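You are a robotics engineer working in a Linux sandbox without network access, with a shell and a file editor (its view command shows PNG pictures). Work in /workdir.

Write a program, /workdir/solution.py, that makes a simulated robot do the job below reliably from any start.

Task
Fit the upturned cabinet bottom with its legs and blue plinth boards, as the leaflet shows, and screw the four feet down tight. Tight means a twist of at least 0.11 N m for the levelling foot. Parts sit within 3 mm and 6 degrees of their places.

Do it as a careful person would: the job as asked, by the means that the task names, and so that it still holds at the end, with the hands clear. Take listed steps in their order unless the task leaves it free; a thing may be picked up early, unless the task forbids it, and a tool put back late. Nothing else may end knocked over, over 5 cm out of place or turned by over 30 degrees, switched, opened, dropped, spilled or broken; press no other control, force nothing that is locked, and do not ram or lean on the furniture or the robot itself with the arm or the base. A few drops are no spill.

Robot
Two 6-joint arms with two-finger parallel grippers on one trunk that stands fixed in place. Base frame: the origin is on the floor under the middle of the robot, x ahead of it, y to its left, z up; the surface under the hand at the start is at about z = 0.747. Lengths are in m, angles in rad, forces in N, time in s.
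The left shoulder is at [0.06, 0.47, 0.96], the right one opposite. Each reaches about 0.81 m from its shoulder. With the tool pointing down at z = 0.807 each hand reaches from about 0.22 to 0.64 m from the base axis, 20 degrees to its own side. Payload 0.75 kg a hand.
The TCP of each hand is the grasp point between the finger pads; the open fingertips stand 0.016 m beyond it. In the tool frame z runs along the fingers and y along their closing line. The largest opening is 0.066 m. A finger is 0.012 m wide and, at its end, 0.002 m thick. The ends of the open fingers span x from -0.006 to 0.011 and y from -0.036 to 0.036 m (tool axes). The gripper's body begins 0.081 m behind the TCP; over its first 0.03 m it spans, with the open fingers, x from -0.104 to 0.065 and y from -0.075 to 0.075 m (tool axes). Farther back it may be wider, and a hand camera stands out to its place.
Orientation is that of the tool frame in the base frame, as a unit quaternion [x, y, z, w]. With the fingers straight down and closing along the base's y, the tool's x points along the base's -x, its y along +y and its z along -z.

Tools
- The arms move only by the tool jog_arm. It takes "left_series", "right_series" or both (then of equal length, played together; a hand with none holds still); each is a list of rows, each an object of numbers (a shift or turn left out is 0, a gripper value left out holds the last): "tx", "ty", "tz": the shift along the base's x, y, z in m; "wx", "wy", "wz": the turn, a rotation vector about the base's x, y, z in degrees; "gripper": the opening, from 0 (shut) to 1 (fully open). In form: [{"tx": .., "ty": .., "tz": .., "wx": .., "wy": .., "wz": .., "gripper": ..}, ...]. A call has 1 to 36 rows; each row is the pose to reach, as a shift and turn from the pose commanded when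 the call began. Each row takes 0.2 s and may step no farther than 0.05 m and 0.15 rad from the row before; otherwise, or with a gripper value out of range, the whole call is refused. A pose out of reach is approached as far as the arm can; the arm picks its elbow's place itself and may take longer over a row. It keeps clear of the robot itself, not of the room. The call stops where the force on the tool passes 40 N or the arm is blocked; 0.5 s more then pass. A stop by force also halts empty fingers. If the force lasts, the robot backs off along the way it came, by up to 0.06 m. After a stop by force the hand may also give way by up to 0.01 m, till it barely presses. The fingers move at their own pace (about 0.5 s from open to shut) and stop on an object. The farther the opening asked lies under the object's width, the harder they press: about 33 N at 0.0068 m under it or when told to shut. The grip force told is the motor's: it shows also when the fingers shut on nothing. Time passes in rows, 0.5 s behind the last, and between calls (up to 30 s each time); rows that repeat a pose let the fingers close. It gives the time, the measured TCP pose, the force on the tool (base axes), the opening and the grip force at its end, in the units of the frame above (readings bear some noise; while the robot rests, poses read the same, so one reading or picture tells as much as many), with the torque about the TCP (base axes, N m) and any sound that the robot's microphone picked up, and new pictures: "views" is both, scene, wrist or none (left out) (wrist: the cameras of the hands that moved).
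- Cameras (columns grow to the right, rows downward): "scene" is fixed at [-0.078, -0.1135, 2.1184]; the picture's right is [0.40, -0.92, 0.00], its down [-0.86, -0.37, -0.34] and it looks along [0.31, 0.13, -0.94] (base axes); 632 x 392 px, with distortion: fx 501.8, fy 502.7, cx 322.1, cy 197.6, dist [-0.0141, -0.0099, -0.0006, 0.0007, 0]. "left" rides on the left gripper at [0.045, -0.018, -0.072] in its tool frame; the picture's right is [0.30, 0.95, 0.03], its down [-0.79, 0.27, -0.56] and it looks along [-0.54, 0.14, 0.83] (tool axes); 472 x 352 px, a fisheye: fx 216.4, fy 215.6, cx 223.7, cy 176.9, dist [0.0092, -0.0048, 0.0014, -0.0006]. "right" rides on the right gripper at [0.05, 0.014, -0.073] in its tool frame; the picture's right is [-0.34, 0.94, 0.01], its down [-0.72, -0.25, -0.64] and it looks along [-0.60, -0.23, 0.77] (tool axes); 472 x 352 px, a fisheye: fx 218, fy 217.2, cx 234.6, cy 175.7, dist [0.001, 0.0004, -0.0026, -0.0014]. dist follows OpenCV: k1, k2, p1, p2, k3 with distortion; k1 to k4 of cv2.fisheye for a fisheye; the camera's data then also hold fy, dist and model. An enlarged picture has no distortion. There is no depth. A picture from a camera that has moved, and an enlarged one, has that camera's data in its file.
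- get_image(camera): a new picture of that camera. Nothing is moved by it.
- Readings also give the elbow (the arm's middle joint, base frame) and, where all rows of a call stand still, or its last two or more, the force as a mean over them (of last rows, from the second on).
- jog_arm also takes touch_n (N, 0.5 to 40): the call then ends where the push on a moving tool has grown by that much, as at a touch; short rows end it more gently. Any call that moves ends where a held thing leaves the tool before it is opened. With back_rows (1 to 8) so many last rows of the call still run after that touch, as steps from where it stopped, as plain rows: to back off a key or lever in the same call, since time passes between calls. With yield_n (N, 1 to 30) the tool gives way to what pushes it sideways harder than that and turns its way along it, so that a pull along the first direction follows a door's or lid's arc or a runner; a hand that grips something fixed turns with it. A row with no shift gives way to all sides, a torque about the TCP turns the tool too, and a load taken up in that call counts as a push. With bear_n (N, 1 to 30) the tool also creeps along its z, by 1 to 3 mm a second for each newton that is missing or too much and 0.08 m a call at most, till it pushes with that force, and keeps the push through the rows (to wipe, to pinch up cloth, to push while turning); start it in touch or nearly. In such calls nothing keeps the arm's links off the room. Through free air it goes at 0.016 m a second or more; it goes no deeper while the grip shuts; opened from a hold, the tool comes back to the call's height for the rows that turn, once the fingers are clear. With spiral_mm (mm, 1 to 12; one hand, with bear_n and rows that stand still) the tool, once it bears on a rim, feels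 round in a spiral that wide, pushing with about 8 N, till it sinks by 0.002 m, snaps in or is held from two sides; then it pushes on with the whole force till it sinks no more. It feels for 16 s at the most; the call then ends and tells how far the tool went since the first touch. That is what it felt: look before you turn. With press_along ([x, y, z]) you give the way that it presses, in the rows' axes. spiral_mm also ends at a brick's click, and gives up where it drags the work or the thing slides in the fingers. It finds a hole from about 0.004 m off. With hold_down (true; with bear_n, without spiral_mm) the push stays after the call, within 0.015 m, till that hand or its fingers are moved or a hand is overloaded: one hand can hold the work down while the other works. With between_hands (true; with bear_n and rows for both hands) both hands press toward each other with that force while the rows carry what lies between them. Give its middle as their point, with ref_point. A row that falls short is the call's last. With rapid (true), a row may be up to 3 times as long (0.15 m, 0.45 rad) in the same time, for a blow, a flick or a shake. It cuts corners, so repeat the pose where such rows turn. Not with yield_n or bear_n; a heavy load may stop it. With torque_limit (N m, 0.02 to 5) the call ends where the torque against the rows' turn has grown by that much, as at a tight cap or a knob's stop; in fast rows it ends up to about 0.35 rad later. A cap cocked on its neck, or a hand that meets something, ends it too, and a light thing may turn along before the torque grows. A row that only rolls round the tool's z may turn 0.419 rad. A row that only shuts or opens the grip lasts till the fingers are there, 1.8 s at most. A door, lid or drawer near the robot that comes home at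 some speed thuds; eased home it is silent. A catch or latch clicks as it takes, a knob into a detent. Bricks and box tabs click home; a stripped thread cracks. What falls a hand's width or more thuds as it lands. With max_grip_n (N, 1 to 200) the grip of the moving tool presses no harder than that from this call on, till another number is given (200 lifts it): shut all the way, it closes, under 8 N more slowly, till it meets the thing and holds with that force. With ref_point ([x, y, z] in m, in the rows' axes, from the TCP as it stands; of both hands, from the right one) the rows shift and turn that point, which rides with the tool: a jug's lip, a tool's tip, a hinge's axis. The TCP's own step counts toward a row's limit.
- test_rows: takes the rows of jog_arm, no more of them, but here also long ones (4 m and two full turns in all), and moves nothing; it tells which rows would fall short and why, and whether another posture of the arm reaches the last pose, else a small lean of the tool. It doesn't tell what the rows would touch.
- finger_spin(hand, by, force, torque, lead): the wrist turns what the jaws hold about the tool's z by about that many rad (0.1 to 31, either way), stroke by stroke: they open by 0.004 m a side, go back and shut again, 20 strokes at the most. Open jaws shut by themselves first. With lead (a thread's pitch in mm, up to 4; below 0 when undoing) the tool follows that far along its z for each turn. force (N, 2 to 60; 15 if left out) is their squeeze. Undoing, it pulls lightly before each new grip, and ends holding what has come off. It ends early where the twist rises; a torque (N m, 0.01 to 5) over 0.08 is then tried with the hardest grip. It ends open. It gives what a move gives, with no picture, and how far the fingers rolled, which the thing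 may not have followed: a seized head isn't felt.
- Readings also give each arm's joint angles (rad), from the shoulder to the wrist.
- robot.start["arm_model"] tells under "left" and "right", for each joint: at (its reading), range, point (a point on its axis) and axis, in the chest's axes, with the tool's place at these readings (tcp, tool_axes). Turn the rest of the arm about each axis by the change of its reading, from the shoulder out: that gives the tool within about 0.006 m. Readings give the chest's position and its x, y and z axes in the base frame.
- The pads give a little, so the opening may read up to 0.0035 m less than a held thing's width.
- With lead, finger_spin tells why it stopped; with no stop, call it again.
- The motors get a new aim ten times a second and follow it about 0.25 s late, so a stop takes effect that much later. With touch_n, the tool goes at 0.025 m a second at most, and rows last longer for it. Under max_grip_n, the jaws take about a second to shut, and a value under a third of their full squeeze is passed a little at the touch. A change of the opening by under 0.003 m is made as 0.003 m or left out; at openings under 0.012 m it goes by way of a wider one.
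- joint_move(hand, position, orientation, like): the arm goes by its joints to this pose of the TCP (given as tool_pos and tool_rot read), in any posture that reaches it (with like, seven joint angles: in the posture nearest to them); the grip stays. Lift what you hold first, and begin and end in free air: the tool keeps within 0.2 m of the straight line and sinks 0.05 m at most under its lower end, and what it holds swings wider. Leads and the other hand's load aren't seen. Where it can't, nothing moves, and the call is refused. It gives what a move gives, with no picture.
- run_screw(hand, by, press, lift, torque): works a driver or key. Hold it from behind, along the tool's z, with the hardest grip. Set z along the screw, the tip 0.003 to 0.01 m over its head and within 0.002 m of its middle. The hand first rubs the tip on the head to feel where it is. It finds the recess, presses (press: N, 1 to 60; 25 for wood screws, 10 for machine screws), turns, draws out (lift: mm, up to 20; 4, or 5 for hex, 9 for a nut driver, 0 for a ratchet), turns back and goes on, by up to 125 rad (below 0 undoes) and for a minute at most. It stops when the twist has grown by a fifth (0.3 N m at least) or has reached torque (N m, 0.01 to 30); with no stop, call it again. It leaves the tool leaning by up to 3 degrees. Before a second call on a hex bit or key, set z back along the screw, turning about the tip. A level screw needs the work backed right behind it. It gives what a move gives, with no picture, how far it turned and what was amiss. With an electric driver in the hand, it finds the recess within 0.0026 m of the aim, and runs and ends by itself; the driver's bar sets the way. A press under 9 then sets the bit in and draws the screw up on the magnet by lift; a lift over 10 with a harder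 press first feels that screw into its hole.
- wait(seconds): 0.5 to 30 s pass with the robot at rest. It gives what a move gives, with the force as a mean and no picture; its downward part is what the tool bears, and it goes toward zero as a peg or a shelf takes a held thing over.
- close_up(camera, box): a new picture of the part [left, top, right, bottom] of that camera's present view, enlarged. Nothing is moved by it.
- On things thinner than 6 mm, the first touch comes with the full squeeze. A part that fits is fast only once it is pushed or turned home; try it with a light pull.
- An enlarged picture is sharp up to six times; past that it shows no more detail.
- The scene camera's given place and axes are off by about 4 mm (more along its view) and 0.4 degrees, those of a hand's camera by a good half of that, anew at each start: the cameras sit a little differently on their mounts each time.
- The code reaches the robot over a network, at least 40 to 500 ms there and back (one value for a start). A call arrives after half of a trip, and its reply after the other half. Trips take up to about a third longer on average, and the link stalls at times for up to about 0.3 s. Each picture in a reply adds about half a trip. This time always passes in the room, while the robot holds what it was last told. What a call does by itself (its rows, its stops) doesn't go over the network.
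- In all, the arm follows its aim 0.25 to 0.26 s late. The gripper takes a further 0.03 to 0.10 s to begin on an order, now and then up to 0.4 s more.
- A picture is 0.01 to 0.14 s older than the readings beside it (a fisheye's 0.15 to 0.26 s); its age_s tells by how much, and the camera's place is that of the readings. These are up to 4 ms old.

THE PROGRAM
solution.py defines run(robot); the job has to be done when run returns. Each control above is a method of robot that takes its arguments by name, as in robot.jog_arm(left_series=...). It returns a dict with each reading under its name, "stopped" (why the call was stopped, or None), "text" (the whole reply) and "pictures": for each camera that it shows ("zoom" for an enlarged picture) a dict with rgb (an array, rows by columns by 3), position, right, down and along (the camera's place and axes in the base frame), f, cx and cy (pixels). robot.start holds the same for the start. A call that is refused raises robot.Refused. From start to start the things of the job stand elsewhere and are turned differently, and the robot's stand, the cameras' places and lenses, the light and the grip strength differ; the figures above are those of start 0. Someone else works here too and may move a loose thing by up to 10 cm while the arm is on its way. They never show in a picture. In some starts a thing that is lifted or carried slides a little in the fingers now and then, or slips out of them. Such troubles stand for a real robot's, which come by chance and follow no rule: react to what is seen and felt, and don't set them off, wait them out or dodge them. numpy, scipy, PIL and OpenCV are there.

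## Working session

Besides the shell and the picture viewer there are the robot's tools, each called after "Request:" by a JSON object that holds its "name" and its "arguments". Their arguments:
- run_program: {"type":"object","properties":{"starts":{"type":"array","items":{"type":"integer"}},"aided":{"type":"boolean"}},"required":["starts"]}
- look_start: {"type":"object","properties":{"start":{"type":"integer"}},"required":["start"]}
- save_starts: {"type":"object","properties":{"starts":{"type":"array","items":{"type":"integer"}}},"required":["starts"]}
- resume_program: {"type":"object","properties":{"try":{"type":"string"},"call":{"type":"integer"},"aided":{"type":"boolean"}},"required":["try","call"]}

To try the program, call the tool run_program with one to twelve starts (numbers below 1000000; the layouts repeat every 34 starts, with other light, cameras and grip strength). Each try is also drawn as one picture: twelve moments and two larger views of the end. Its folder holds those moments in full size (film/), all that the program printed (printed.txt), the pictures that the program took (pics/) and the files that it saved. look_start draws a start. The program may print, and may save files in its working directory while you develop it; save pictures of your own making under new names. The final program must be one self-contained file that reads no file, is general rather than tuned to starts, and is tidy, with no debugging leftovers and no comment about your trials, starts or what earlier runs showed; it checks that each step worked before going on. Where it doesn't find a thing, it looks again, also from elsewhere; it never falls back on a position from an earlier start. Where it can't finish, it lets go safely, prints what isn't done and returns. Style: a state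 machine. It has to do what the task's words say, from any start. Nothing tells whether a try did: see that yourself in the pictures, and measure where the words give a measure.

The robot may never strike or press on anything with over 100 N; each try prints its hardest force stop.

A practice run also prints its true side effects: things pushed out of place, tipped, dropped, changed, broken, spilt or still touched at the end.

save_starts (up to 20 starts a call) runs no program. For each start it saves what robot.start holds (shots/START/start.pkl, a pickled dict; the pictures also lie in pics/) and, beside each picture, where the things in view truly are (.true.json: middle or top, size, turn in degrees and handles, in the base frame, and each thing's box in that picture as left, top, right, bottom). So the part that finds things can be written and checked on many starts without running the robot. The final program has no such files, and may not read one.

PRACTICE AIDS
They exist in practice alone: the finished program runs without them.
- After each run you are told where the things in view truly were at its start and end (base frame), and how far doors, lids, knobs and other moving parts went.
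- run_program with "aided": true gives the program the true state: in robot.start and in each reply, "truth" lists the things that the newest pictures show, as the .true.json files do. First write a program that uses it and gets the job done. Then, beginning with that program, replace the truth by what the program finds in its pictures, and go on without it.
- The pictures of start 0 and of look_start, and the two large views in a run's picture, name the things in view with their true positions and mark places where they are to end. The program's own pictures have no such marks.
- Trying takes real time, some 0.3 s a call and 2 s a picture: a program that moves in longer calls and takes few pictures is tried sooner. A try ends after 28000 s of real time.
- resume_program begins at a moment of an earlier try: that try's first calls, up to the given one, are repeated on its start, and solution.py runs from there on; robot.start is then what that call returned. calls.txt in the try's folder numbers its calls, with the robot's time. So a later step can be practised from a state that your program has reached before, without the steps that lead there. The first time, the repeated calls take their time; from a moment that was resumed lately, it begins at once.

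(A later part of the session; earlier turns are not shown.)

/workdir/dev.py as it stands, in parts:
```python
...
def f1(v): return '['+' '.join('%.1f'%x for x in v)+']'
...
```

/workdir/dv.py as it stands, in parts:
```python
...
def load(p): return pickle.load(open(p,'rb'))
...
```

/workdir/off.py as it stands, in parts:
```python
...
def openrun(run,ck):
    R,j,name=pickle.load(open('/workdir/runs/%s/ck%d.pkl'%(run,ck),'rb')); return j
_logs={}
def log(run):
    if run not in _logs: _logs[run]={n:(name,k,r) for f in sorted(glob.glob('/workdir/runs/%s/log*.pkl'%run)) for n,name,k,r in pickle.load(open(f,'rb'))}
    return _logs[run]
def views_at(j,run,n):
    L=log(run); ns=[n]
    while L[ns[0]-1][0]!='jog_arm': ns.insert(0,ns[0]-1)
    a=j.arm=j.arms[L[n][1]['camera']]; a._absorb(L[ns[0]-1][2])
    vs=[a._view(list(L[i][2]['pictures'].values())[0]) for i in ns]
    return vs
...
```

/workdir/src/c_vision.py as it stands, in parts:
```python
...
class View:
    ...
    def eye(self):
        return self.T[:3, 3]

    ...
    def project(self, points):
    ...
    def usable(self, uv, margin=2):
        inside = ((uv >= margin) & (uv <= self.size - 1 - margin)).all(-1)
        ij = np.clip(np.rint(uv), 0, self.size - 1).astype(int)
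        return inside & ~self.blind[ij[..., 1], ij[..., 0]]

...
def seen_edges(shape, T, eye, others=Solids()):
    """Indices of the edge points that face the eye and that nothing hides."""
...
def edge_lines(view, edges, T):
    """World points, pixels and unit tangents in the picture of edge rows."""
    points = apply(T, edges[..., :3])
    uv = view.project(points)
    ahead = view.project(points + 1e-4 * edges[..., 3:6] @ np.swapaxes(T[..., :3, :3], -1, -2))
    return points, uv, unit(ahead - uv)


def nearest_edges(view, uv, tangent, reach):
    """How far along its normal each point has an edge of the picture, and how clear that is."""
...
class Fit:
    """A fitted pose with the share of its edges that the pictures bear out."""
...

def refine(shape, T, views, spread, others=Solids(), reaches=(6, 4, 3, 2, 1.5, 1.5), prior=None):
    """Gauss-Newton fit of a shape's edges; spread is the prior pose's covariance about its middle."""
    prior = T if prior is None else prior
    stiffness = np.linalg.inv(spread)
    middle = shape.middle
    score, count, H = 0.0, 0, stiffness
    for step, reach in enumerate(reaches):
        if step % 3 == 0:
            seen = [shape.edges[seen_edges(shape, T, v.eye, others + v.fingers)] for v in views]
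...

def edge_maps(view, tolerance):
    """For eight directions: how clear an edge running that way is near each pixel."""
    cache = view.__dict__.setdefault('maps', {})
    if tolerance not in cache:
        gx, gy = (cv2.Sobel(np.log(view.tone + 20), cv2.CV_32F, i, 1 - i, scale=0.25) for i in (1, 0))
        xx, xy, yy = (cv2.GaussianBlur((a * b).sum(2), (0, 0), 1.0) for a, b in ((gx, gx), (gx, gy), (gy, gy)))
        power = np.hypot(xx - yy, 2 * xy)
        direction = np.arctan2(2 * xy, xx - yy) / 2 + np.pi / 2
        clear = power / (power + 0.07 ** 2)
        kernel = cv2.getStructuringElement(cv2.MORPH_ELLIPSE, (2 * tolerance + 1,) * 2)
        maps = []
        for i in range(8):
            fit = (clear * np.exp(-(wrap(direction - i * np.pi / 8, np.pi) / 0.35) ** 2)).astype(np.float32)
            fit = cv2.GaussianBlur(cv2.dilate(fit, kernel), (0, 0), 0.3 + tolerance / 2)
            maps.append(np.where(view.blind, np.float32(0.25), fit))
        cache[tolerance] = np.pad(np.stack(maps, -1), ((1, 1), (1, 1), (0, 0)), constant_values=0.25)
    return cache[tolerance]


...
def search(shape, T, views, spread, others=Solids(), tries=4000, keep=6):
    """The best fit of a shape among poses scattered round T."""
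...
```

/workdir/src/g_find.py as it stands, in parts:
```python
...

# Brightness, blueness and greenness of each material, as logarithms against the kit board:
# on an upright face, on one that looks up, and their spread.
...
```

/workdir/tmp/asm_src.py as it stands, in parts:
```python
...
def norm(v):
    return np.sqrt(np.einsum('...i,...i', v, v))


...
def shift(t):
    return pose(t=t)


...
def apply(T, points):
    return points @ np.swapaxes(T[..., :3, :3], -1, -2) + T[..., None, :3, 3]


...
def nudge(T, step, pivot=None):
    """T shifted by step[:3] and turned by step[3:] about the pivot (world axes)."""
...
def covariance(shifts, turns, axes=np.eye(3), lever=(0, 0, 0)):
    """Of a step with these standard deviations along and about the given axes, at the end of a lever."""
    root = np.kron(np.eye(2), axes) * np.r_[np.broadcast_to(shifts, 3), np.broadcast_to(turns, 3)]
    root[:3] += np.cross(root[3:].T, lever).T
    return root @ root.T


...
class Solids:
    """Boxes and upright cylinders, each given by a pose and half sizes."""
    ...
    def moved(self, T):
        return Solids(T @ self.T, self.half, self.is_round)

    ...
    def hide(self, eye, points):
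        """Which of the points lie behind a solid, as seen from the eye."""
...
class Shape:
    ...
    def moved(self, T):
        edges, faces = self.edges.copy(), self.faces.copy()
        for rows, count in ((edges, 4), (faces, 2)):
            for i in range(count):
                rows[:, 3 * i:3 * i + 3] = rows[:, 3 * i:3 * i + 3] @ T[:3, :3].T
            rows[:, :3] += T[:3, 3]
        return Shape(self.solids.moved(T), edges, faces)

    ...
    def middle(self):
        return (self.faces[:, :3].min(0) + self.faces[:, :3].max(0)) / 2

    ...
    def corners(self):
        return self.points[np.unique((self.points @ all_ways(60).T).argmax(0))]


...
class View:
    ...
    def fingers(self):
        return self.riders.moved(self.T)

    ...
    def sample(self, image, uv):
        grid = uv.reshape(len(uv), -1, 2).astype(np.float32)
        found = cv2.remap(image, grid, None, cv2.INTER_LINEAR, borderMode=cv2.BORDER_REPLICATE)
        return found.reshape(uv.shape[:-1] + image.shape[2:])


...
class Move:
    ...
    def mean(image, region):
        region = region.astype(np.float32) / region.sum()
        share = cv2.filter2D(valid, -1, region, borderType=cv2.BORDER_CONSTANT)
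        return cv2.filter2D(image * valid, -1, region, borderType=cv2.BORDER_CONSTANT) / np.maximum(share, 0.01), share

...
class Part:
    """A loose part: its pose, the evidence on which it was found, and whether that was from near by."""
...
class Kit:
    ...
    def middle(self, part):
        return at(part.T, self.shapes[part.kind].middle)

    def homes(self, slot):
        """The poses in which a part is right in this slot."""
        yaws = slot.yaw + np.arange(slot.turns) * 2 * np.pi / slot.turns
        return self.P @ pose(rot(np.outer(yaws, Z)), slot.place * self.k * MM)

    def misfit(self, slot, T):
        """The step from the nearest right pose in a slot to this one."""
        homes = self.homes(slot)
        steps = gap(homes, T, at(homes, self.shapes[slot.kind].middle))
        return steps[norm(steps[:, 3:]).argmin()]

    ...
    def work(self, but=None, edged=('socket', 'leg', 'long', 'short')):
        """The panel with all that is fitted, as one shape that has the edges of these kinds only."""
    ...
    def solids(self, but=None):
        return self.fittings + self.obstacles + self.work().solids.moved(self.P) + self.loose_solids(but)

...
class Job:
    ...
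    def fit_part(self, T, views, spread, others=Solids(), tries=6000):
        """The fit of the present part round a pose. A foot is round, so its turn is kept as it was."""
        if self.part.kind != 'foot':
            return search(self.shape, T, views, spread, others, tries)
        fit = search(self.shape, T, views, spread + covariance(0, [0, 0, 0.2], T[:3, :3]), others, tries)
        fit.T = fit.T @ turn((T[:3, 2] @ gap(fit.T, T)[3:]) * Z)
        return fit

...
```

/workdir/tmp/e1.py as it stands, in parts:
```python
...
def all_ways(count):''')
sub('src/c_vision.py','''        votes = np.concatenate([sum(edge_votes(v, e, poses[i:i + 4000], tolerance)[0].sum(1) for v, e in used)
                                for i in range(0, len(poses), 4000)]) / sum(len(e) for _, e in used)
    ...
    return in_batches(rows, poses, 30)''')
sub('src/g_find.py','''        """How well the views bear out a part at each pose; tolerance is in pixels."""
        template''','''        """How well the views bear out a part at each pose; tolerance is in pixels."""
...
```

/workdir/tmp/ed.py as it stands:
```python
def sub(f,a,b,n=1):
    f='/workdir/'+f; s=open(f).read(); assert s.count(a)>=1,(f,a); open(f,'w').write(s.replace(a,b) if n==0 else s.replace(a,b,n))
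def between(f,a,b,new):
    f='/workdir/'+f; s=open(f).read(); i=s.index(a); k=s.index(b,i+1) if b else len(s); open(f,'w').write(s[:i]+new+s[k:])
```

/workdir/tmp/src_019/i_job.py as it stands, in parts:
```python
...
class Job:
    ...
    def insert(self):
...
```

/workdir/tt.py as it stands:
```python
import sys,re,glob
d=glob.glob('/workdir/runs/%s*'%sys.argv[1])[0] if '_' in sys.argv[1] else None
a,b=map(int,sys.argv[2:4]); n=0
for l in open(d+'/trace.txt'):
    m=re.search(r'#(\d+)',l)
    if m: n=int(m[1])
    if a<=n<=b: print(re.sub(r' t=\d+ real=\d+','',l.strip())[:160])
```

View /workdir/tmp/m.png

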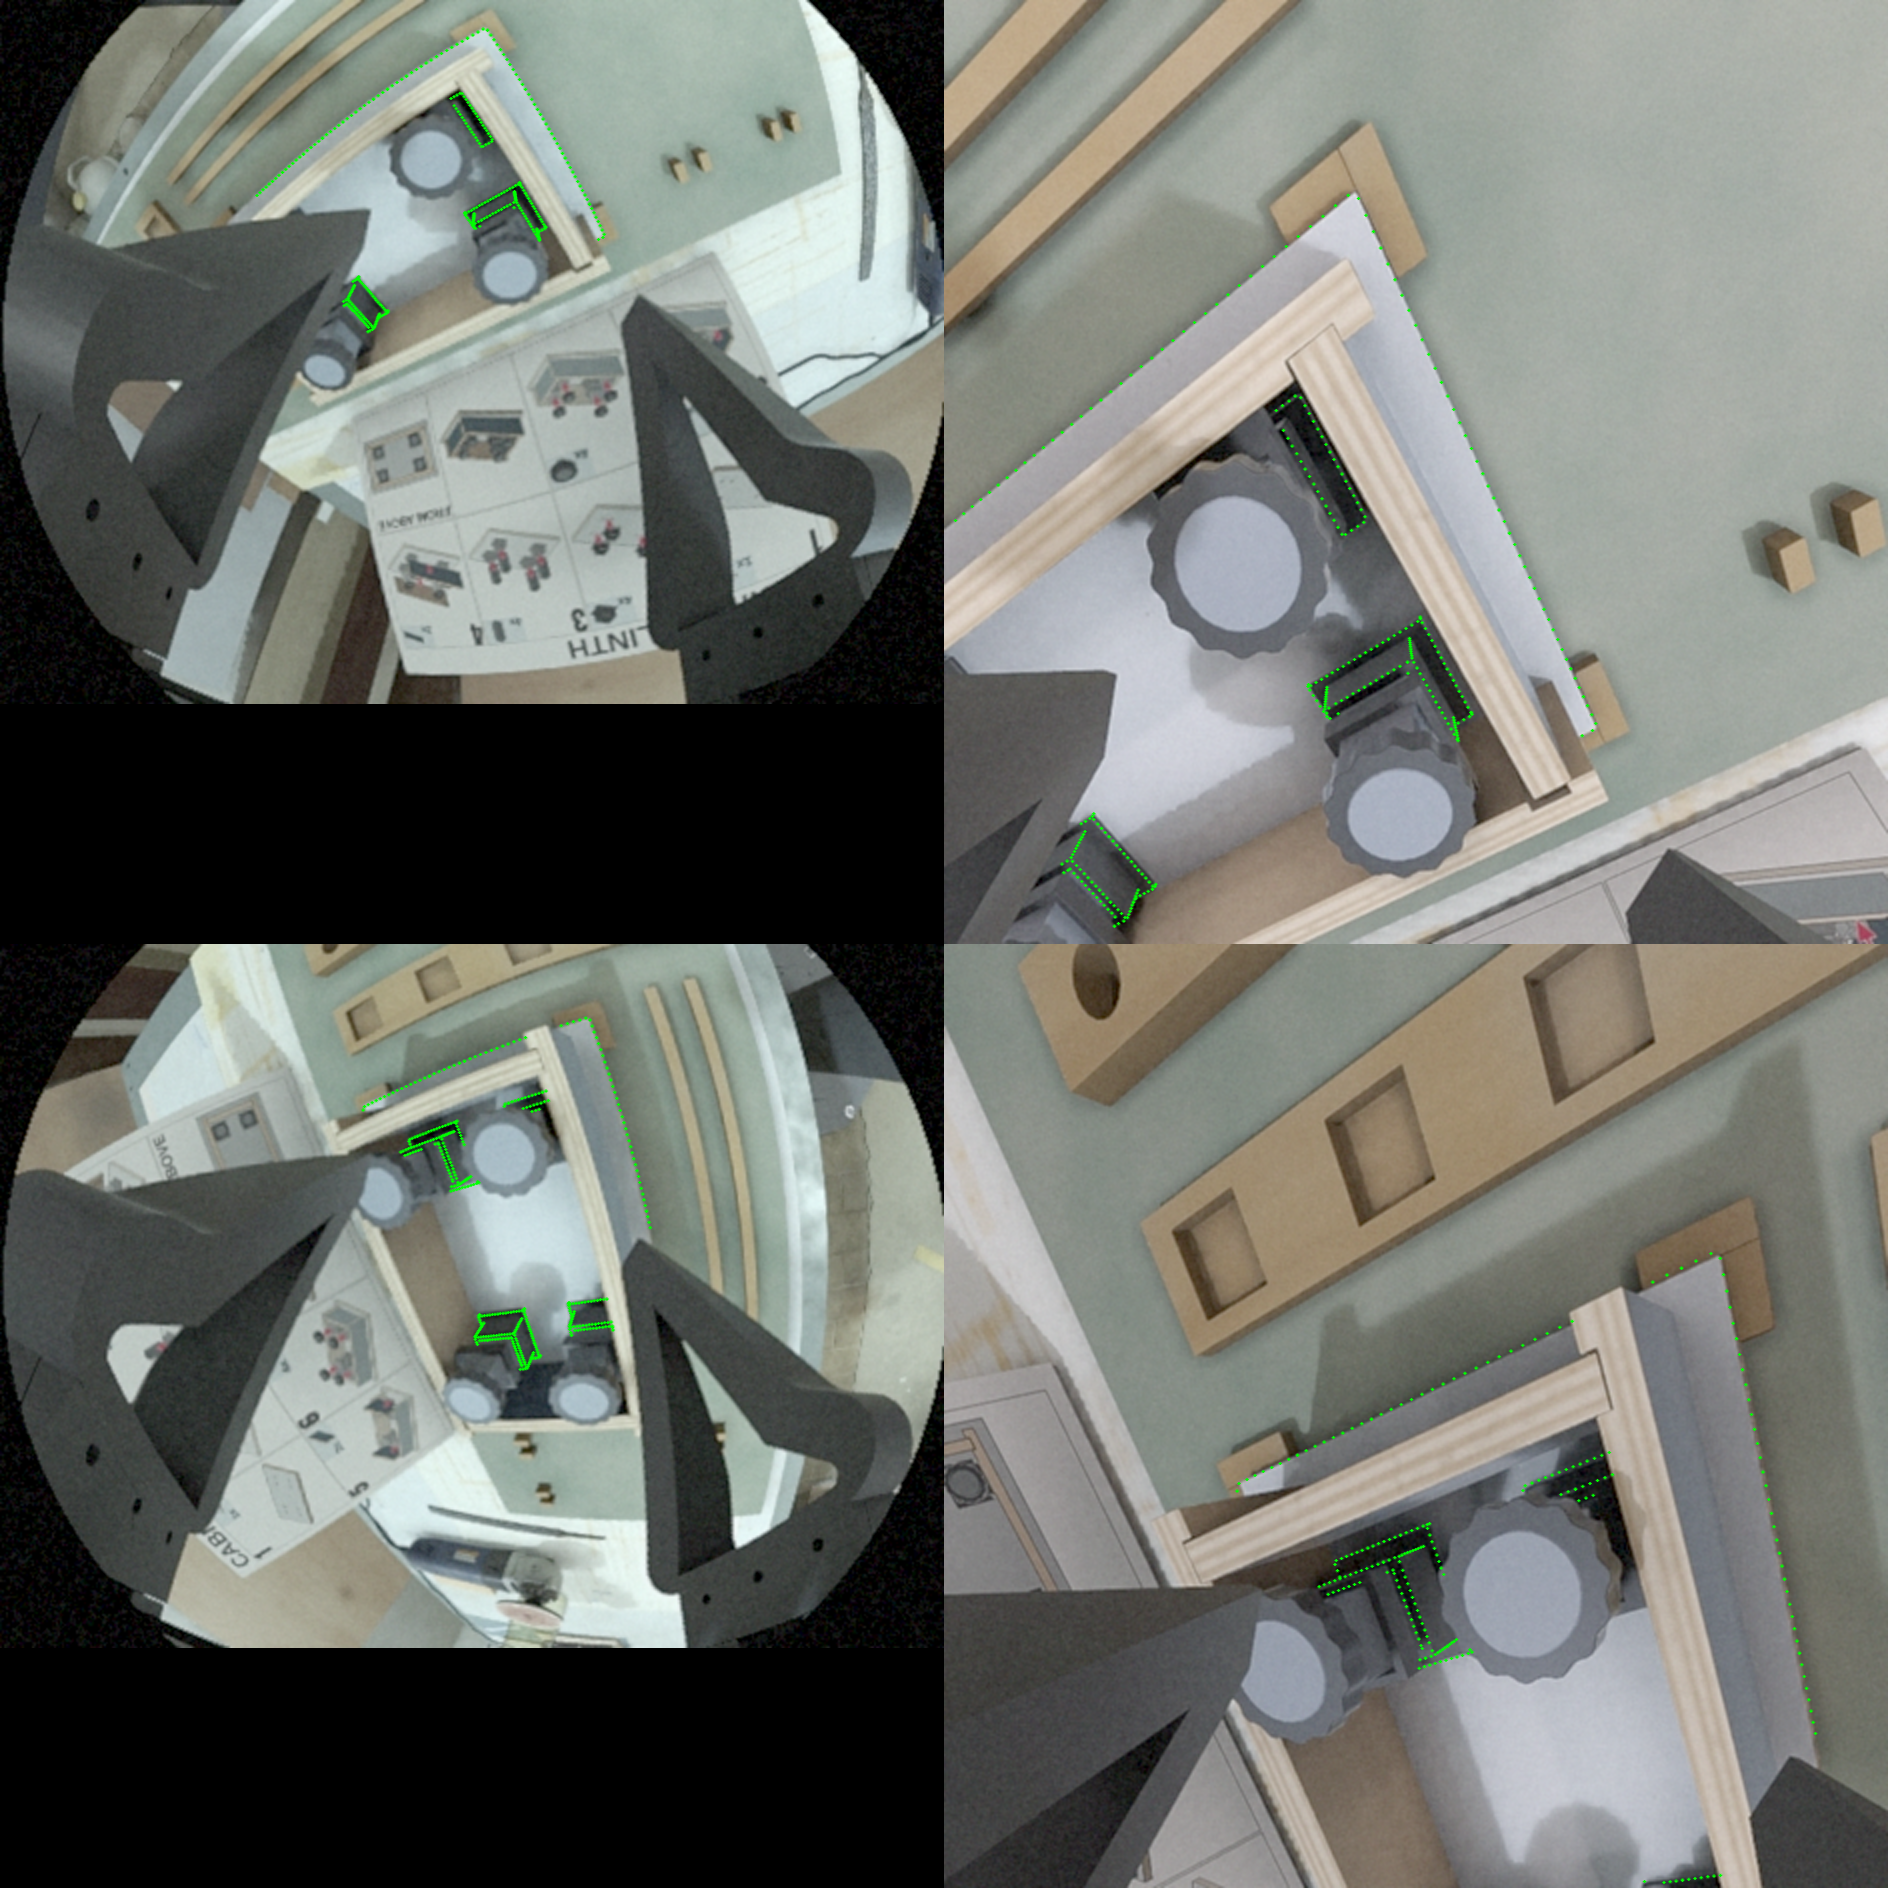

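```bash
cd /workdir && cat > tmp/e2.py <<'EOF'
from ed import *
between('src/c_vision.py','def refine(','def edge_maps','''def edge_equations(view, edges, T, reach, pivot):
    """A row for each edge point in the picture: how it moves with a step of its shape about the pivot,
    how far off the picture has an edge, and how clear that is."""
    points, uv, tangent = edge_lines(view, edges, T)
    ok = view.usable(uv)
    if ok.sum() < 3:
        return np.zeros((0, 8))
    points, uv = points[ok], uv[ok]
    normal, offset, clear = nearest_edges(view, uv, tangent[ok], reach)
    slope = ((view.project(points[:, None] + 1e-5 * np.eye(3)) - uv[:, None]) * normal[:, None]).sum(2) / 1e-5
    return np.c_[slope, np.cross(points - pivot, slope), offset, clear]


def solve_edges(rows, reach, stiffness, to_prior):
    """The step that suits these equations best, its information, and how well each row agrees with it."""
    J, offset, clear = rows[:, :-2], rows[:, -2], rows[:, -1]
    step = np.zeros(len(stiffness))
    for width in (reach / 2, reach / 3, reach / 3):
        weight = clear / (1 + ((offset - J @ step) / width) ** 2) ** 2 / (1 + width ** 2) / 4
        information = J.T @ (J * weight[:, None])
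        step = np.linalg.solve(information + stiffness, J.T @ (weight * offset) + stiffness @ to_prior)
    return step, information, clear * np.exp(-0.5 * (offset - J @ step) ** 2)


def refine(shape, T, views, spread, others=Solids(), reaches=(6, 4, 3, 2, 1.5, 1.5), prior=None):
    """Gauss-Newton fit of a shape's edges; spread is the prior pose's covariance about its middle."""
    prior = T if prior is None else prior
    stiffness = np.linalg.inv(spread)
    for i, reach in enumerate(reaches):
        if i % 3 == 0:
            seen = [shape.edges[seen_edges(shape, T, v.eye, others + v.fingers)] for v in views]
        pivot = at(T, shape.middle)
        rows = np.vstack([edge_equations(view, edges, T, reach, pivot) for view, edges in zip(views, seen)])
        if not len(rows):
            return Fit(T)
        step, information, agreement = solve_edges(rows, reach, stiffness, gap(T, prior, pivot))
        T = nudge(T, step, pivot)
    return Fit(T, agreement.mean(), len(rows), information)


def fit_together(shapes, homes, spreads, stations, doubt):
    """Fits shapes round their homes together with the cameras that see them.

    A station is a list of views from one place; doubt is its covariance about the first home."""
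    pivot, count, views = homes[0][:3, 3], len(shapes), sum(stations, [])
    stiffness = np.kron(np.eye(count + len(stations)), np.linalg.inv(doubt))
    for i, (shape, home, spread) in enumerate(zip(shapes, homes, spreads)):
        lever = np.eye(6)
        lever[:3, 3:] = np.cross(np.eye(3), at(home, shape.middle) - pivot).T
        stiffness[6 * i:6 * i + 6, 6 * i:6 * i + 6] = lever.T @ np.linalg.inv(spread) @ lever
    fits = [Fit(home) for home in homes]
    for reaches in ((6, 5, 4, 3), (4, 3, 2, 1.5, 1.5)):
        seen = {}
        for i, shape in enumerate(shapes):
            others = sum((s.solids.moved(f.T) for s, f in zip(shapes, fits) if f is not fits[i]), Solids())
            fits[i] = search(shape, homes[i], views, spreads[i], others, tries=2000, keep=3)
            for view in views:
                seen[i, view] = shape.edges[seen_edges(shape, fits[i].T, view.eye, others + view.fingers)]
        for reach in reaches:
            rows = []
            for (i, view), edges in seen.items():
                some = edge_equations(view, edges, fits[i].T, reach, pivot)
                signs = np.r_[np.eye(count)[i], [-(view in station) for station in stations]]
                rows.append(np.c_[np.kron(signs, some[:, :6]), some[:, 6:]])
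            to_prior = [gap(fit.T, home, pivot) for fit, home in zip(fits, homes)] + [np.zeros(6)] * len(stations)
            steps = solve_edges(np.vstack(rows), reach, stiffness, np.concatenate(to_prior))[0].reshape(-1, 6)
            for things, step in zip([[fit] for fit in fits] + stations, steps):
                for thing in things:
                    thing.T = nudge(thing.T, step, pivot)
    return fits


''')
EOF
cd tmp && python e2.py && cd .. && cat > tmp/rv2.py <<'EOF'
# cache the review views of all logged runs
import sys; sys.path.insert(0,'/workdir')
from off import *
import off
out=[]
for d in sorted(glob.glob('/workdir/runs/03[5-9]_start*/log00.pkl')):
    run=d.split('/')[-2]
    for n in map(int,re.findall(r'REVIEW #(\d+)',open('/workdir/runs/%s/trace.txt'%run).read())):
        j=openrun(run,n); L=log(run); kit=j.kit
        ns=[i for i in range(n+1,n+20) if i in L and L[i][0]=='close_up'][:2]
        base=kit.work(edged=('socket',)); st=[]
        for i in ns:
            vs=views_at(j,run,i); raw=vs[0].T.copy(); j.fix(vs,Solids(),base); st.append(vs)
            for v in vs: v.raw=raw
        out.append((run,n,j,st,L[ns[-1]-1][2]['truth']+[t for t in L[ns[0]-1][2]['truth']]))
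    off._logs.clear()
pickle.dump(out,open('/workdir/tmp/reviews.pkl','wb')); print(len(out))
EOF
python tmp/rv2.py; ls -la tmp/reviews.pkl
```

```text
17
-rw-r--r-- 1 agent agent 169790381 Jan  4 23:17 tmp/reviews.pkl
```

```bash
cd /workdir && cat > tmp/rv3.py <<'EOF'
import sys; sys.path.insert(0,'/workdir')
from off import *
def truth_of(kit,truth):
    got={}
    for t in truth:
        kind=KIND.get(t['name'])
        if not kind: continue
        c=np.array(t['centre']); mid=lambda s:at(kit.homes(s)[0],kit.shapes[kind].middle)
        s=min((s for s in kit.slots if s.kind==kind),key=lambda s:norm(mid(s)-c))
        got[s]=(at(inv(kit.P),mid(s))@[1,1j,0],at(inv(kit.P),c)@[1,1j,0],t['tilt'])
    ref=np.array([v[:2] for s,v in got.items() if s.kind in('socket','leg') and v[2]==0]); a,b=ref.T
    A,B=a-a.mean(),b-b.mean(); w=(B*A.conj()).sum()/(abs(A)**2).sum(); w/=abs(w)**.5
    return {s:(v[1]-b.mean())/w-(v[0]-a.mean()) for s,v in got.items()}
E={}
for run,n,j,st,truth in load('/workdir/tmp/reviews.pkl'):
    kit=j.kit; tr=truth_of(kit,truth); slots=kit.slots[8:]; views=sum(st,[])
    loc=lambda s,T:(kit.misfit(s,T)[:3]@kit.P[:3,:3])@[1,1j,0]
    res={'old':[]}
    for s in slots:
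        j.part=Part(s.kind,kit.homes(s)[0],9,True)
        res['old'].append(loc(s,j.fit_part(j.part.T,views,covariance([2.5*MM,2.5*MM,.6*MM],[.03,.03,.015]),kit.work(s).solids.moved(kit.P)).T))
    PLAY=dict(socket=([.3,.3,.1],[.003,.003,.01]),leg=([.8,.8,.1],[.02,.02,.03]),long=([1.5,1.5,.1],[.01,.001,.012]),short=([1.5,1.5,.1],[.008,.002,.02]),foot=([2.5,2.5,.15],[.03,.03,.2]))
    shapes=[kit.shapes['panel']]+[kit.shapes[s.kind] for s in kit.slots]; homes=[kit.P]+[kit.homes(s)[0] for s in kit.slots]
    spreads=[covariance(1e-6,1e-6)]+[covariance(np.array(PLAY[s.kind][0])*MM,PLAY[s.kind][1],h[:3,:3]) for s,h in zip(kit.slots,homes[1:])]
    before=[v[0].T.copy() for v in st]; t=time.time()
    fits=fit_together(shapes,homes,spreads,st,covariance(3*MM,.01))
    res['new']=[loc(s,f.T) for s,f in zip(slots,fits[9:])]
    T=np.array([tr[s] for s in slots])
    f=lambda z:' '.join('%4.1f,%4.1f'%(x.real*1e3,x.imag*1e3) for x in z)
    print(run,n,'%.0fs'%(time.time()-t),*[f1(gap(b,v[0].T,kit.P[:3,3])*U) for b,v in zip(before,st)],'min score %.2f'%min(x.score for x in fits[9:]))
    if len(sys.argv)>1: print(' true',f(T)); print(' new ',f(res['new']))
    for k,r in res.items(): E.setdefault(k,[]).append(np.array(r)-T)
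for k,e in E.items():
    e=np.array(e); print(k,'mean',f(e.mean(0))); print('  rms',np.sqrt((abs(e)**2).mean(0))*1e3,'max',abs(e).max(0)*1e3)
EOF
python tmp/rv3.py 1
```

```text
037_start117 1133 10s [0.3 -0.1 -0.0 -0.6 -1.6 0.4] [-0.4 0.1 -0.7 0.1 -1.2 0.6] min score 0.58
 true -0.5,-0.4 -0.3,-1.8 -1.1,-2.5  0.4, 0.3 -1.2,-2.0  0.0, 0.2 -1.6,-4.5 -0.5,-0.2
 new  -0.1,-0.3  0.4,-0.6  0.0, 0.2  0.0,-0.1 -0.2,-2.2  0.1, 0.9 -0.0,-3.8 -0.5, 0.7
037_start117 1181 10s [0.2 -0.0 0.7 -0.3 -0.4 0.3] [-0.2 0.1 0.4 0.0 -0.7 0.2] min score 0.58
 true -0.3, 0.3  0.3,-1.1  0.1,-1.2  1.0, 0.6 -0.2, 0.5  0.3, 0.3 -0.3,-1.0  0.2,-0.2
 new  -0.1,-0.2  0.2,-0.6 -0.1,-0.1  0.0, 0.6 -0.2,-0.5 -0.1, 0.1 -0.4,-0.4  0.0,-0.1
037_start117 1204 10s [-0.1 0.1 0.4 -0.4 -0.1 0.0] [-0.2 0.6 0.1 0.3 -0.6 0.2] min score 0.61
 true -0.3, 0.3 -0.7,-0.1 -1.1, 0.7  1.0, 0.6 -0.2, 0.5  0.3, 0.3 -0.3,-1.0  0.2,-0.2
 new   0.3,-0.1 -0.2,-0.3  0.1,-0.0  0.1, 0.3 -0.1,-0.5 -0.2, 0.3 -0.0,-0.5  0.0,-0.0
037_start43 940 10s [0.4 0.1 -1.1 0.3 -0.8 0.2] [-0.1 0.2 0.3 0.5 -0.2 0.1] min score 0.60
 true -1.1,-1.2 -0.5,-0.1 -0.9,-2.9 -0.1,-0.5 -0.8,-2.9  0.9, 0.6 -0.2,-0.2 -0.2,-0.5
 new  -0.3,-1.0 -0.4,-0.3 -0.6, 0.4 -0.3,-0.3 -0.3,-3.6  0.5, 0.6  0.1, 0.5 -0.2, 0.3
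037_start43 978 10s [0.1 0.1 -0.5 0.3 -0.3 0.2] [-0.2 0.1 0.2 0.6 0.1 0.1] min score 0.61
 true -0.7, 0.6 -0.3,-0.4 -1.2,-0.2  0.0,-0.6 -0.0, 0.6  0.0, 0.6 -0.0,-0.6  0.0,-0.6
 new  -0.5,-0.3 -0.5,-0.6 -0.8,-0.0 -0.5,-0.2 -0.4, 0.1  0.1, 0.2 -0.3,-0.3 -0.2, 0.2
037_start45 1367 10s [0.2 -0.1 -1.0 -0.5 -1.5 0.3] [-0.2 -0.0 -1.1 -0.3 -1.0 0.3] min score 0.56
 true -0.1,-2.4  0.3,-0.8  0.6,-2.4 -0.6, 1.3  0.1,-7.0  0.0, 0.3  1.0,-1.3 -0.5,-0.3
 new   0.4,-1.0  0.5, 0.3  0.5, 0.7  0.3,-0.2  0.5,-6.6  0.5, 1.0  0.7,-0.2  0.1, 1.0
037_start45 1419 9s [-0.1 0.0 0.4 -0.2 -0.1 -0.0] [-0.1 -0.0 -0.0 0.1 -0.3 0.1] min score 0.63
 true  0.4, 0.3  0.3, 1.4  1.1, 3.7  0.4, 1.1 -0.1, 0.1  0.0, 0.4 -0.3, 2.2  0.1,-0.4
 new  -0.0, 0.2  0.4, 0.9  1.0,-0.1  0.1,-0.3  0.1,-0.7 -0.2, 0.0  0.2, 2.0  0.2,-0.4
037_start45 1443 9s [-0.1 0.1 0.3 -0.2 -0.3 0.0] [-0.0 0.0 -0.2 0.1 -0.4 0.0] min score 0.63
 true  0.3, 1.3  0.4, 1.4  1.2, 2.6  0.4, 1.1 -0.2,-0.0  0.0, 0.4 -0.2, 1.1  0.2,-0.5
 new   0.1, 0.3  0.6, 0.7  0.9,-0.0  0.2,-0.3  0.0,-0.5 -0.2, 0.2  0.2, 0.9  0.3,-0.2
037_start47 1237 10s [0.3 -0.3 -0.6 -0.3 -1.2 0.5] [-0.6 0.1 -0.1 0.4 -0.6 0.7] min score 0.63
 true -0.3,-2.4  0.5,-2.8 -1.0,-4.7  1.1, 0.5 -0.3,-8.0 -0.5, 0.3 -0.4,-4.7 -0.0,-0.4
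 new   0.8,-1.3 -0.3,-0.1  0.4, 0.5  0.5, 0.3  0.7,-6.4  0.8,-0.0  0.2,-0.8 -0.3, 0.3
037_start47 1335 10s [0.0 0.1 0.4 -0.3 -0.5 -0.0] [-0.9 -0.0 1.6 0.1 -0.9 0.4] min score 0.67
 true  0.4, 0.7 -0.4, 0.3  0.5, 2.6  1.1, 0.7 -0.4, 0.4  0.4, 0.1 -0.5, 1.8  0.6,-0.4
 new   1.0, 0.1 -0.0, 0.5  1.3,-0.0  0.7, 0.1  0.2,-0.8  0.1, 0.0  0.1, 2.0  0.0,-0.1
037_start55 931 10s [0.1 -0.2 -0.7 -0.4 -1.3 0.5] [-0.3 0.0 -0.4 0.2 -0.7 0.2] min score 0.70
 true  0.4,-1.1  0.2,-0.9  0.9,-1.4 -0.3, 0.5  0.4,-5.8 -0.0, 0.2  0.6,-1.2 -0.0,-0.2
 new   0.2,-0.9 -0.2, 0.2  0.3,-0.1  0.3,-0.2  0.4,-5.7  0.3, 0.8  0.0, 0.3 -0.2, 0.4
037_start55 969 10s [0.3 0.1 -0.6 -0.2 -0.3 0.0] [-0.0 0.1 -0.5 0.4 -0.3 -0.0] min score 0.68
 true -0.1, 0.6  0.2, 0.4  0.3, 1.4 -0.2, 0.6 -0.1, 0.4 -0.3, 0.2  0.3,-0.2  0.1,-0.4
 new   0.2, 0.1  0.3, 0.3  0.3, 0.9  0.2, 0.3  0.0,-0.4 -0.1, 0.5  0.4,-0.0  0.2, 0.0
037_start67 1019 10s [-0.0 0.0 0.3 -0.3 0.1 0.0] [-0.3 0.1 0.6 0.6 -0.4 0.4] min score 0.55
 true  0.6, 0.0 -0.5,-0.5  0.1,-0.2  1.0,-0.1  0.0,-0.1 -0.0, 0.4 -0.1, 0.1  0.1,-0.4
 new   0.7, 0.1  0.6,-0.6  0.5, 0.2  1.1, 0.3  0.9,-0.7  0.9, 0.3  0.5,-0.2  0.5, 0.1
037_start67 1055 10s [0.1 -0.0 0.2 -0.1 -0.0 0.1] [-0.1 -0.0 -0.6 0.1 -0.2 0.0] min score 0.69
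 true -0.5, 0.0 -0.2,-1.2  0.0,-0.3  0.9, 0.5 -0.2,-0.1  0.1,-0.1 -0.1, 0.1  0.2, 0.1
 new   0.3,-0.1  0.4,-0.5  0.2, 0.3  0.3,-0.2  0.5,-0.7 -0.3,-0.3  0.1,-0.1  0.3, 0.1
037_start99 1070 10s [0.0 0.0 -0.4 0.3 -1.0 0.1] [-0.4 0.3 -0.4 0.5 -0.6 -0.0] min score 0.64
 true -0.0,-2.4  0.1,-0.8  0.1,-0.6  0.8, 1.3 -0.3,-4.2  0.5,-2.2 -0.2, 0.0  0.2,-0.0
 new  -0.8,-1.5 -0.5, 0.5 -0.4, 0.2 -0.3,-0.1 -0.6,-4.3  0.2,-1.9  0.4, 1.2 -0.5, 1.3
037_start99 1106 10s [-0.0 0.0 -0.2 0.0 0.1 -0.0] [-0.1 -0.0 -0.0 0.2 -0.2 -0.0] min score 0.67
 true -0.2, 0.1  0.2, 0.7 -0.7, 2.5  0.3, 1.4 -0.1,-0.1  0.2,-0.3 -0.2, 1.1 -0.1,-0.1
 new  -0.1,-0.2  0.1, 0.9 -0.1,-0.2 -0.1,-0.0  0.0,-0.4  0.1,-0.4 -0.1, 1.4  0.1, 0.2
037_start99 1128 10s [-0.0 0.0 -0.2 -0.0 -0.0 -0.0] [-0.0 0.0 -0.0 0.2 -0.1 -0.0] min score 0.67
 true -0.1,-0.0  0.2, 0.5 -1.2,-0.5  0.3, 1.2  0.0,-0.2  0.4, 0.5 -0.3, 0.0 -0.1,-0.3
 new   0.0,-0.2 -0.2, 0.7 -0.8, 0.6 -0.0,-0.1 -0.3,-0.5  0.2,-0.4  0.1, 0.4  0.2, 0.1
old mean  0.1,-0.3  0.1,-0.1  0.1, 0.2 -0.1,-0.2 -0.0,-1.1  0.2,-0.6 -0.0,-0.3  0.6,-0.3
  rms [0.71 0.69 1.5  0.71 1.3  0.92 0.98 0.89] max [1.1  1.69 3.74 1.45 2.26 1.85 2.   1.71]
new mean  0.2,-0.0  0.1, 0.4  0.3, 0.4 -0.3,-0.6  0.3,-0.4  0.0,-0.0  0.3, 0.6 -0.0, 0.5
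  rms [0.82 1.04 2.47 1.08 0.89 0.64 1.25 0.74] max [1.54 2.83 5.38 1.79 1.9  1.32 3.88 1.49]
```

```bash
cd /workdir && cat > tmp/e3.py <<'EOF'
from ed import *
sub('src/g_find.py','''# Brightness, blueness''','''def slide_to_ends(shape, T, views):
    """The pose of a short board between the grooves, moved along its length to where its pale top is seen to end."""
    x, y, z = shape.corners.max(0)
    poses = T @ shift(np.outer(np.arange(-25, 26) * 0.2 * MM, X))
    points = apply(poses, np.array([(end * (x + side * 0.5 * MM), share * y, z)
                                    for side in (-1, 1) for end in (-1, 1) for share in np.linspace(-0.6, 0.6, 5)]))
    contrast = -norm(poses[:, :3, 3] - T[:3, 3])
    for view in views:
        uv = view.project(points)
        clear = view.usable(uv).all(0) & ~view.fingers.hide(view.eye, points.mean(0))
        inside, outside = np.split(np.log(view.sample(view.tone, uv).mean(2) + 10), 2, axis=1)
        contrast += (inside - outside) @ clear[:10]
    return poses[contrast.argmax()]


# Brightness, blueness''')
sub('tmp/rv3.py',"    res['new']=","    for f in fits[11:13]: f.T=slide_to_ends(kit.shapes['short'],f.T,views)\n    res['new']=")
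sub('tmp/rv3.py',"s.kind in('socket','leg') and v[2]==0","s.kind=='socket' or s.kind=='leg' and v[2]==0")
sub('tmp/rv3.py',"    for k,r in res.items(): E","    for k,r in res.items():\n      if abs(T[4])<2.5: E")
EOF
cd tmp && python e3.py && cd .. && python tmp/rv3.py 1 | grep -v "min score"
```

```text
 true -0.3,-0.6  0.1,-1.9 -0.9,-2.9  0.7, 0.4 -1.1,-2.3  0.1, 0.2 -1.3,-4.8 -0.2,-0.2
 new  -0.1,-0.3  0.4,-0.6  0.0,-2.0  0.0, 1.3 -0.2,-2.2  0.1, 0.9 -0.0,-3.8 -0.5, 0.7
 true -0.3, 0.3  0.3,-1.1  0.1,-1.2  1.0, 0.6 -0.2, 0.5  0.3, 0.3 -0.3,-1.0  0.2,-0.2
 new  -0.1,-0.2  0.2,-0.6 -0.1,-1.1  0.0, 0.8 -0.2,-0.5 -0.1, 0.1 -0.4,-0.4  0.0,-0.1
 true -0.3, 0.3 -0.7,-0.1 -1.1, 0.7  1.0, 0.6 -0.2, 0.5  0.3, 0.3 -0.3,-1.0  0.2,-0.2
 new   0.3,-0.1 -0.2,-0.3  0.1,-0.2  0.1, 0.9 -0.1,-0.5 -0.2, 0.3 -0.0,-0.5  0.0,-0.0
 true -1.0,-1.2 -0.5,-0.1 -0.8,-2.9 -0.1,-0.5 -0.8,-2.9  1.0, 0.6 -0.2,-0.2 -0.2,-0.5
 new  -0.3,-1.0 -0.4,-0.3 -0.6,-2.4 -0.3,-0.1 -0.3,-3.6  0.5, 0.6  0.1, 0.5 -0.2, 0.3
 true -0.7, 0.6 -0.3,-0.4 -1.2,-0.2  0.0,-0.6 -0.0, 0.6  0.0, 0.6 -0.0,-0.6  0.0,-0.6
 new  -0.5,-0.3 -0.5,-0.6 -0.8,-1.0 -0.5,-0.2 -0.4, 0.1  0.1, 0.2 -0.3,-0.3 -0.2, 0.2
 true -0.3,-1.8 -0.2,-0.8 -0.3,-1.8 -0.4, 1.2 -0.5,-6.2  0.1, 0.5  0.1,-1.0 -0.6,-0.5
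 new   0.4,-1.0  0.5, 0.3  0.5,-0.3  0.3, 1.8  0.5,-6.6  0.5, 1.0  0.7,-0.2  0.1, 1.0
 true  0.4, 0.3  0.4, 1.4  1.1, 3.6  0.4, 1.1 -0.2,-0.0  0.0, 0.4 -0.3, 2.1  0.2,-0.5
 new  -0.0, 0.2  0.4, 0.9  1.0, 1.9  0.1, 0.7  0.1,-0.7 -0.2, 0.0  0.2, 2.0  0.2,-0.4
 true  0.3, 1.3  0.4, 1.4  1.2, 2.6  0.4, 1.1 -0.2,-0.0  0.0, 0.4 -0.2, 1.1  0.2,-0.5
 new   0.1, 0.3  0.6, 0.7  0.9, 1.4  0.2, 0.9  0.0,-0.5 -0.2, 0.2  0.2, 0.9  0.3,-0.2
 true  0.7,-1.0  0.1,-1.6 -0.9,-1.7  1.5, 0.2  0.4,-5.4  0.5, 0.6 -0.8,-2.3 -0.2,-0.3
 new   0.8,-1.3 -0.3,-0.1  0.4,-0.5  0.5, 0.5  0.7,-6.4  0.8,-0.0  0.2,-0.8 -0.3, 0.3
 true  0.5, 0.7 -0.2, 0.3  0.7, 2.6  1.3, 0.8 -0.2, 0.4  0.5, 0.2 -0.3, 1.8  0.7,-0.3
 new   1.0, 0.1 -0.0, 0.5  1.2, 1.6  0.7, 0.1  0.2,-0.8  0.1, 0.0  0.1, 2.0  0.0,-0.1
 true  0.2,-0.7 -0.3,-0.8  0.1,-1.0 -0.1, 0.4 -0.1,-5.2  0.1, 0.4 -0.1,-0.9 -0.1,-0.3
 new   0.2,-0.9 -0.2, 0.2  0.3,-0.1  0.3, 0.8  0.4,-5.7  0.3, 0.8  0.0, 0.3 -0.2, 0.4
 true -0.1, 0.6  0.2, 0.4  0.3, 1.4 -0.2, 0.6 -0.1, 0.4 -0.3, 0.2  0.3,-0.2  0.1,-0.4
 new   0.2, 0.1  0.3, 0.3  0.3, 1.1  0.2, 0.5  0.0,-0.4 -0.1, 0.5  0.4,-0.0  0.2, 0.0
 true  0.6, 0.0 -0.5,-0.5  0.1,-0.2  1.0,-0.1  0.0,-0.1 -0.0, 0.4 -0.1, 0.1  0.1,-0.4
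 new   0.7, 0.1  0.6,-0.6  0.5,-0.8  1.1, 0.3  0.9,-0.7  0.9, 0.3  0.5,-0.2  0.5, 0.1
 true -0.5, 0.0 -0.2,-1.2  0.0,-0.3  0.9, 0.5 -0.2,-0.1  0.1,-0.1 -0.1, 0.1  0.2, 0.1
 new   0.3,-0.1  0.4,-0.5  0.2,-0.7  0.3, 0.8  0.5,-0.7 -0.3,-0.3  0.1,-0.1  0.3, 0.1
 true -0.4,-2.3 -0.1,-0.7 -0.2,-0.7  0.6, 1.6 -0.6,-4.2  0.2,-2.0 -0.4,-0.1  0.0, 0.2
 new  -0.8,-1.5 -0.5, 0.5 -0.4,-0.0 -0.3, 1.7 -0.6,-4.3  0.2,-1.9  0.4, 1.2 -0.5, 1.3
 true -0.2, 0.1  0.3, 0.6 -0.7, 2.5  0.4, 1.4 -0.1,-0.1  0.2,-0.3 -0.1, 1.0 -0.1,-0.1
 new  -0.1,-0.2  0.1, 0.9 -0.1, 2.0 -0.1, 3.0  0.0,-0.4  0.1,-0.4 -0.1, 1.4  0.1, 0.2
 true -0.1,-0.0  0.2, 0.5 -1.2,-0.5  0.3, 1.2  0.0,-0.2  0.4, 0.5 -0.3, 0.0 -0.1,-0.3
 new   0.0,-0.2 -0.2, 0.7 -0.8, 0.8 -0.0, 0.9 -0.3,-0.5  0.2,-0.4  0.1, 0.4  0.2, 0.1
old mean  0.1,-0.5  0.2,-0.2  0.2, 0.0 -0.2,-0.2 -0.0,-1.3  0.2,-0.7  0.1,-0.5  0.6,-0.3
  rms [0.71 0.57 1.2  0.73 1.49 0.91 0.86 0.89] max [1.24 0.9  2.39 1.45 2.46 1.63 2.   1.71]
new mean  0.2,-0.2  0.1, 0.3  0.4,-0.0 -0.3, 0.2  0.3,-0.6 -0.0,-0.1  0.4, 0.5 -0.0, 0.5
  rms [0.65 0.86 1.11 0.83 0.82 0.54 0.89 0.74] max [1.08 1.52 1.77 1.61 1.28 0.99 1.78 1.65]
```

```bash
cd /workdir && python tt.py 037_start47 1246 1335 | cut -c1-150 | grep -v "^CHOOSE\|^GRASP\|^RELEASE" | tail -n +9
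```

```text
see work 0.58 516 [1.2 0.0 -0.4 -0.1 -0.1 -0.1] #1248
see foot 0.59 186 [-2.0 1.5 -0.2 0.2 2.1 -12.5] #1249
see foot 0.70 186 [-3.1 0.9 1.3 1.0 4.4 13.2] #1249
see foot 0.68 176 [0.3 -0.6 0.9 1.0 0.1 13.0] #1253
grip 0.0 -> 38.9 F [9.5 -7.6 6.2] [-5.6 5.8 -5.9 0.7 -0.1 -0.9]
CENTRE #1256
press 3 to 0.0 [-0.6 -3.3 3.6 -0.7 0.4 0.1] F [-0.9 2.8 4.0] load 3.7 #1261
centred [-0.6 -3.3 3.6 -0.7 0.4 0.1] F [-0.9 2.8 4.0]
grip 49.4 -> 49.6 F [8.5 -6.4 0.0]
VERIFY #1264
see work 0.52 1114 [2.1 -4.2 3.5 -1.0 -0.7 -0.4] #1266
see work 0.59 1120 [2.2 -4.3 3.8 -1.2 -1.0 -0.7] #1266
see foot 0.56 368 [-2.6 0.5 -4.6 -0.1 -0.4 -11.3] #1266
see foot 0.58 372 [-3.0 0.5 -4.8 -0.5 1.4 -10.4] #1266
TRUE flB(1.4,1.2,-0.3) nlB(0.2,1.2,-0.3) lsB(1.7,4.8,-0.3) rsB(0.6,-0.3,-0.3) flF(-0.1,1.1,-0.6)t1 frF(0.0,0.1,-0.6) nlF(0.1,5.0,0.4)t4 nrF(-0.1,-0.1,
misfit [0.6 -0.6 -1.1 -0.9 -1.0 0.1] True
APPROACH #1266 near left foot left cost 0.0 final True lean 0/1 at [468.1 117.0 842.9]
see work 0.59 687 [2.0 -3.2 -0.3 -0.6 -0.5 0.4] #1268
see foot 0.66 183 [-5.3 -0.5 1.9 -0.6 -1.3 5.7] #1269
see foot 0.75 180 [1.4 -1.6 0.3 -0.1 -1.6 5.0] #1271
grip 0.0 -> 38.1 F [-2.6 2.9 2.5] [2.2 -0.7 1.8 -0.3 -0.3 0.2]
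CENTRE #1273
press 3 to 0.0 [-0.2 -0.4 2.6 0.1 -0.1 -0.4] F [-5.5 3.9 4.0] load 3.6 #1278
centred [-0.2 -0.4 2.6 0.1 -0.1 -0.4] F [-5.5 3.9 4.0]
grip 49.4 -> 48.8 F [5.1 -3.6 0.0]
VERIFY #1281
see work 0.58 903 [2.2 -2.6 -0.1 -0.5 -0.5 0.2] #1283
see foot 0.74 360 [-0.8 -0.5 -0.3 -0.3 -0.8 5.1] #1283
TRUE flB(1.4,1.2,-0.0) nlB(1.2,1.4,-0.0) lsB(1.9,3.8,-0.0) rsB(1.6,-0.1,-0.0) flF(0.1,0.1,-0.4) frF(0.0,0.1,-0.4) nlF(0.5,3.0,0.6)t3 nrF(0.9,0.1,-0.4)
misfit [-0.4 -0.9 2.3 -0.2 -0.7 -0.4] False
APPROACH #1283 near left foot left cost 0.0 final True lean 0/1 at [464.8 116.3 844.9]
see work 0.63 659 [0.2 -0.2 -0.3 -0.0 -0.0 0.1] #1285
see foot 0.75 180 [-0.3 0.1 0.0 -0.0 -0.4 5.2] #1286
see foot 0.75 180 [0.9 -1.2 -0.2 0.1 -0.2 5.2] #1289
grip 0.0 -> 38.1 F [-4.8 4.3 1.3] [0.2 -0.7 0.8 -0.4 -0.2 0.3]
CENTRE #1291
press 3 to 0.0 [-0.2 -0.4 2.5 -0.1 -0.0 0.2] F [-5.2 4.7 1.2] load 3.7 #1296
centred [-0.2 -0.4 2.5 -0.1 -0.0 0.2] F [-5.2 4.7 1.2]
grip 49.4 -> 49.2 F [-0.6 0.1 -0.1]
VERIFY #1299
see work 0.60 870 [1.5 -2.2 0.0 -0.4 -0.3 0.2] #1301
see foot 0.75 358 [-0.4 -0.8 -0.2 -0.2 -0.7 4.5] #1301
TRUE flB(1.3,0.9,-0.0) nlB(1.4,1.1,-0.0) lsB(1.8,3.2,-0.0) rsB(1.8,-0.0,-0.0) flF(-0.0,-0.4,-0.4) frF(1.0,0.3,-0.4) nlF(0.6,2.5,0.6)t3 nrF(1.1,0.0,-0.
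misfit [-0.2 -0.9 2.4 -0.1 -0.8 -0.2] False
APPROACH #1301 near left foot left cost 0.0 final True lean 0/1 at [465.0 116.4 845.0]
see work 0.63 648 [-0.2 -0.5 -0.5 -0.0 0.0 -0.0] #1303
see foot 0.77 180 [-0.2 0.4 -0.2 -0.1 -0.3 4.7] #1304
see foot 0.76 180 [0.9 -0.9 0.0 0.1 -0.3 4.8] #1306
grip 0.0 -> 38.1 F [1.1 0.4 3.2] [0.5 -1.1 -1.2 -0.3 0.1 0.2]
CENTRE #1308
press 3 to 0.0 [-0.4 -0.9 2.3 -0.0 0.3 -0.1] F [-0.6 0.2 4.4] load 3.7 #1313
centred [-0.4 -0.9 2.3 -0.0 0.3 -0.1] F [-0.6 0.2 4.4]
grip 49.4 -> 48.8 F [-5.0 3.2 -0.1]
VERIFY #1316
see work 0.60 865 [1.3 -1.5 -0.4 -0.4 -0.3 0.3] #1318
see foot 0.72 358 [-0.3 -1.0 -0.1 0.1 -0.6 4.5] #1318
TRUE flB(1.1,0.5,-0.0) nlB(1.2,1.0,-0.0) lsB(2.1,2.9,-0.0) rsB(0.9,0.7,-0.0) flF(0.9,0.3,-0.4) frF(0.5,-0.1,-0.4) nlF(0.7,2.4,0.6)t2 nrF(0.6,-0.0,-0.4
misfit [0.3 -1.3 2.5 -0.1 -0.5 -0.2] False
APPROACH #1318 near left foot left cost 0.0 final True lean 0/1 at [465.6 115.9 845.2]
see work 0.64 660 [0.7 -0.4 0.2 -0.1 -0.1 0.0] #1320
see foot 0.75 180 [-1.0 0.5 -0.4 0.2 -0.1 4.7] #1321
see foot 0.77 179 [0.3 -0.4 -0.6 0.0 0.0 4.8] #1323
grip 0.0 -> 38.1 F [-2.1 2.1 2.8] [0.4 0.1 -0.2 0.1 0.1 0.3]
CENTRE #1325
press 3 to 0.0 [-0.9 -0.7 1.2 -0.5 -0.0 -0.0] F [-3.2 1.3 5.9] load 3.9 #1330
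centred [-0.9 -0.7 1.2 -0.5 -0.0 -0.0] F [-3.2 1.3 5.9]
grip 49.4 -> 49.2 F [5.4 -3.9 0.4]
VERIFY #1333
see work 0.60 893 [1.4 -2.0 0.6 -0.4 -0.4 0.0] #1335
see foot 0.75 358 [-0.6 0.5 0.2 -0.3 -0.1 4.6] #1335
TRUE flB(0.8,0.3,-0.0) nlB(0.0,0.9,-0.0) lsB(2.2,2.7,-0.0) rsB(0.4,0.8,-0.0) flF(0.8,0.1,-0.4) frF(-0.0,-0.2,-0.4) nlF(0.7,2.4,-0.4)t2 nrF(0.2,0.1,-0.
misfit [-0.0 -0.7 1.7 -0.3 -0.6 -0.2] True
REVIEW #1335
```

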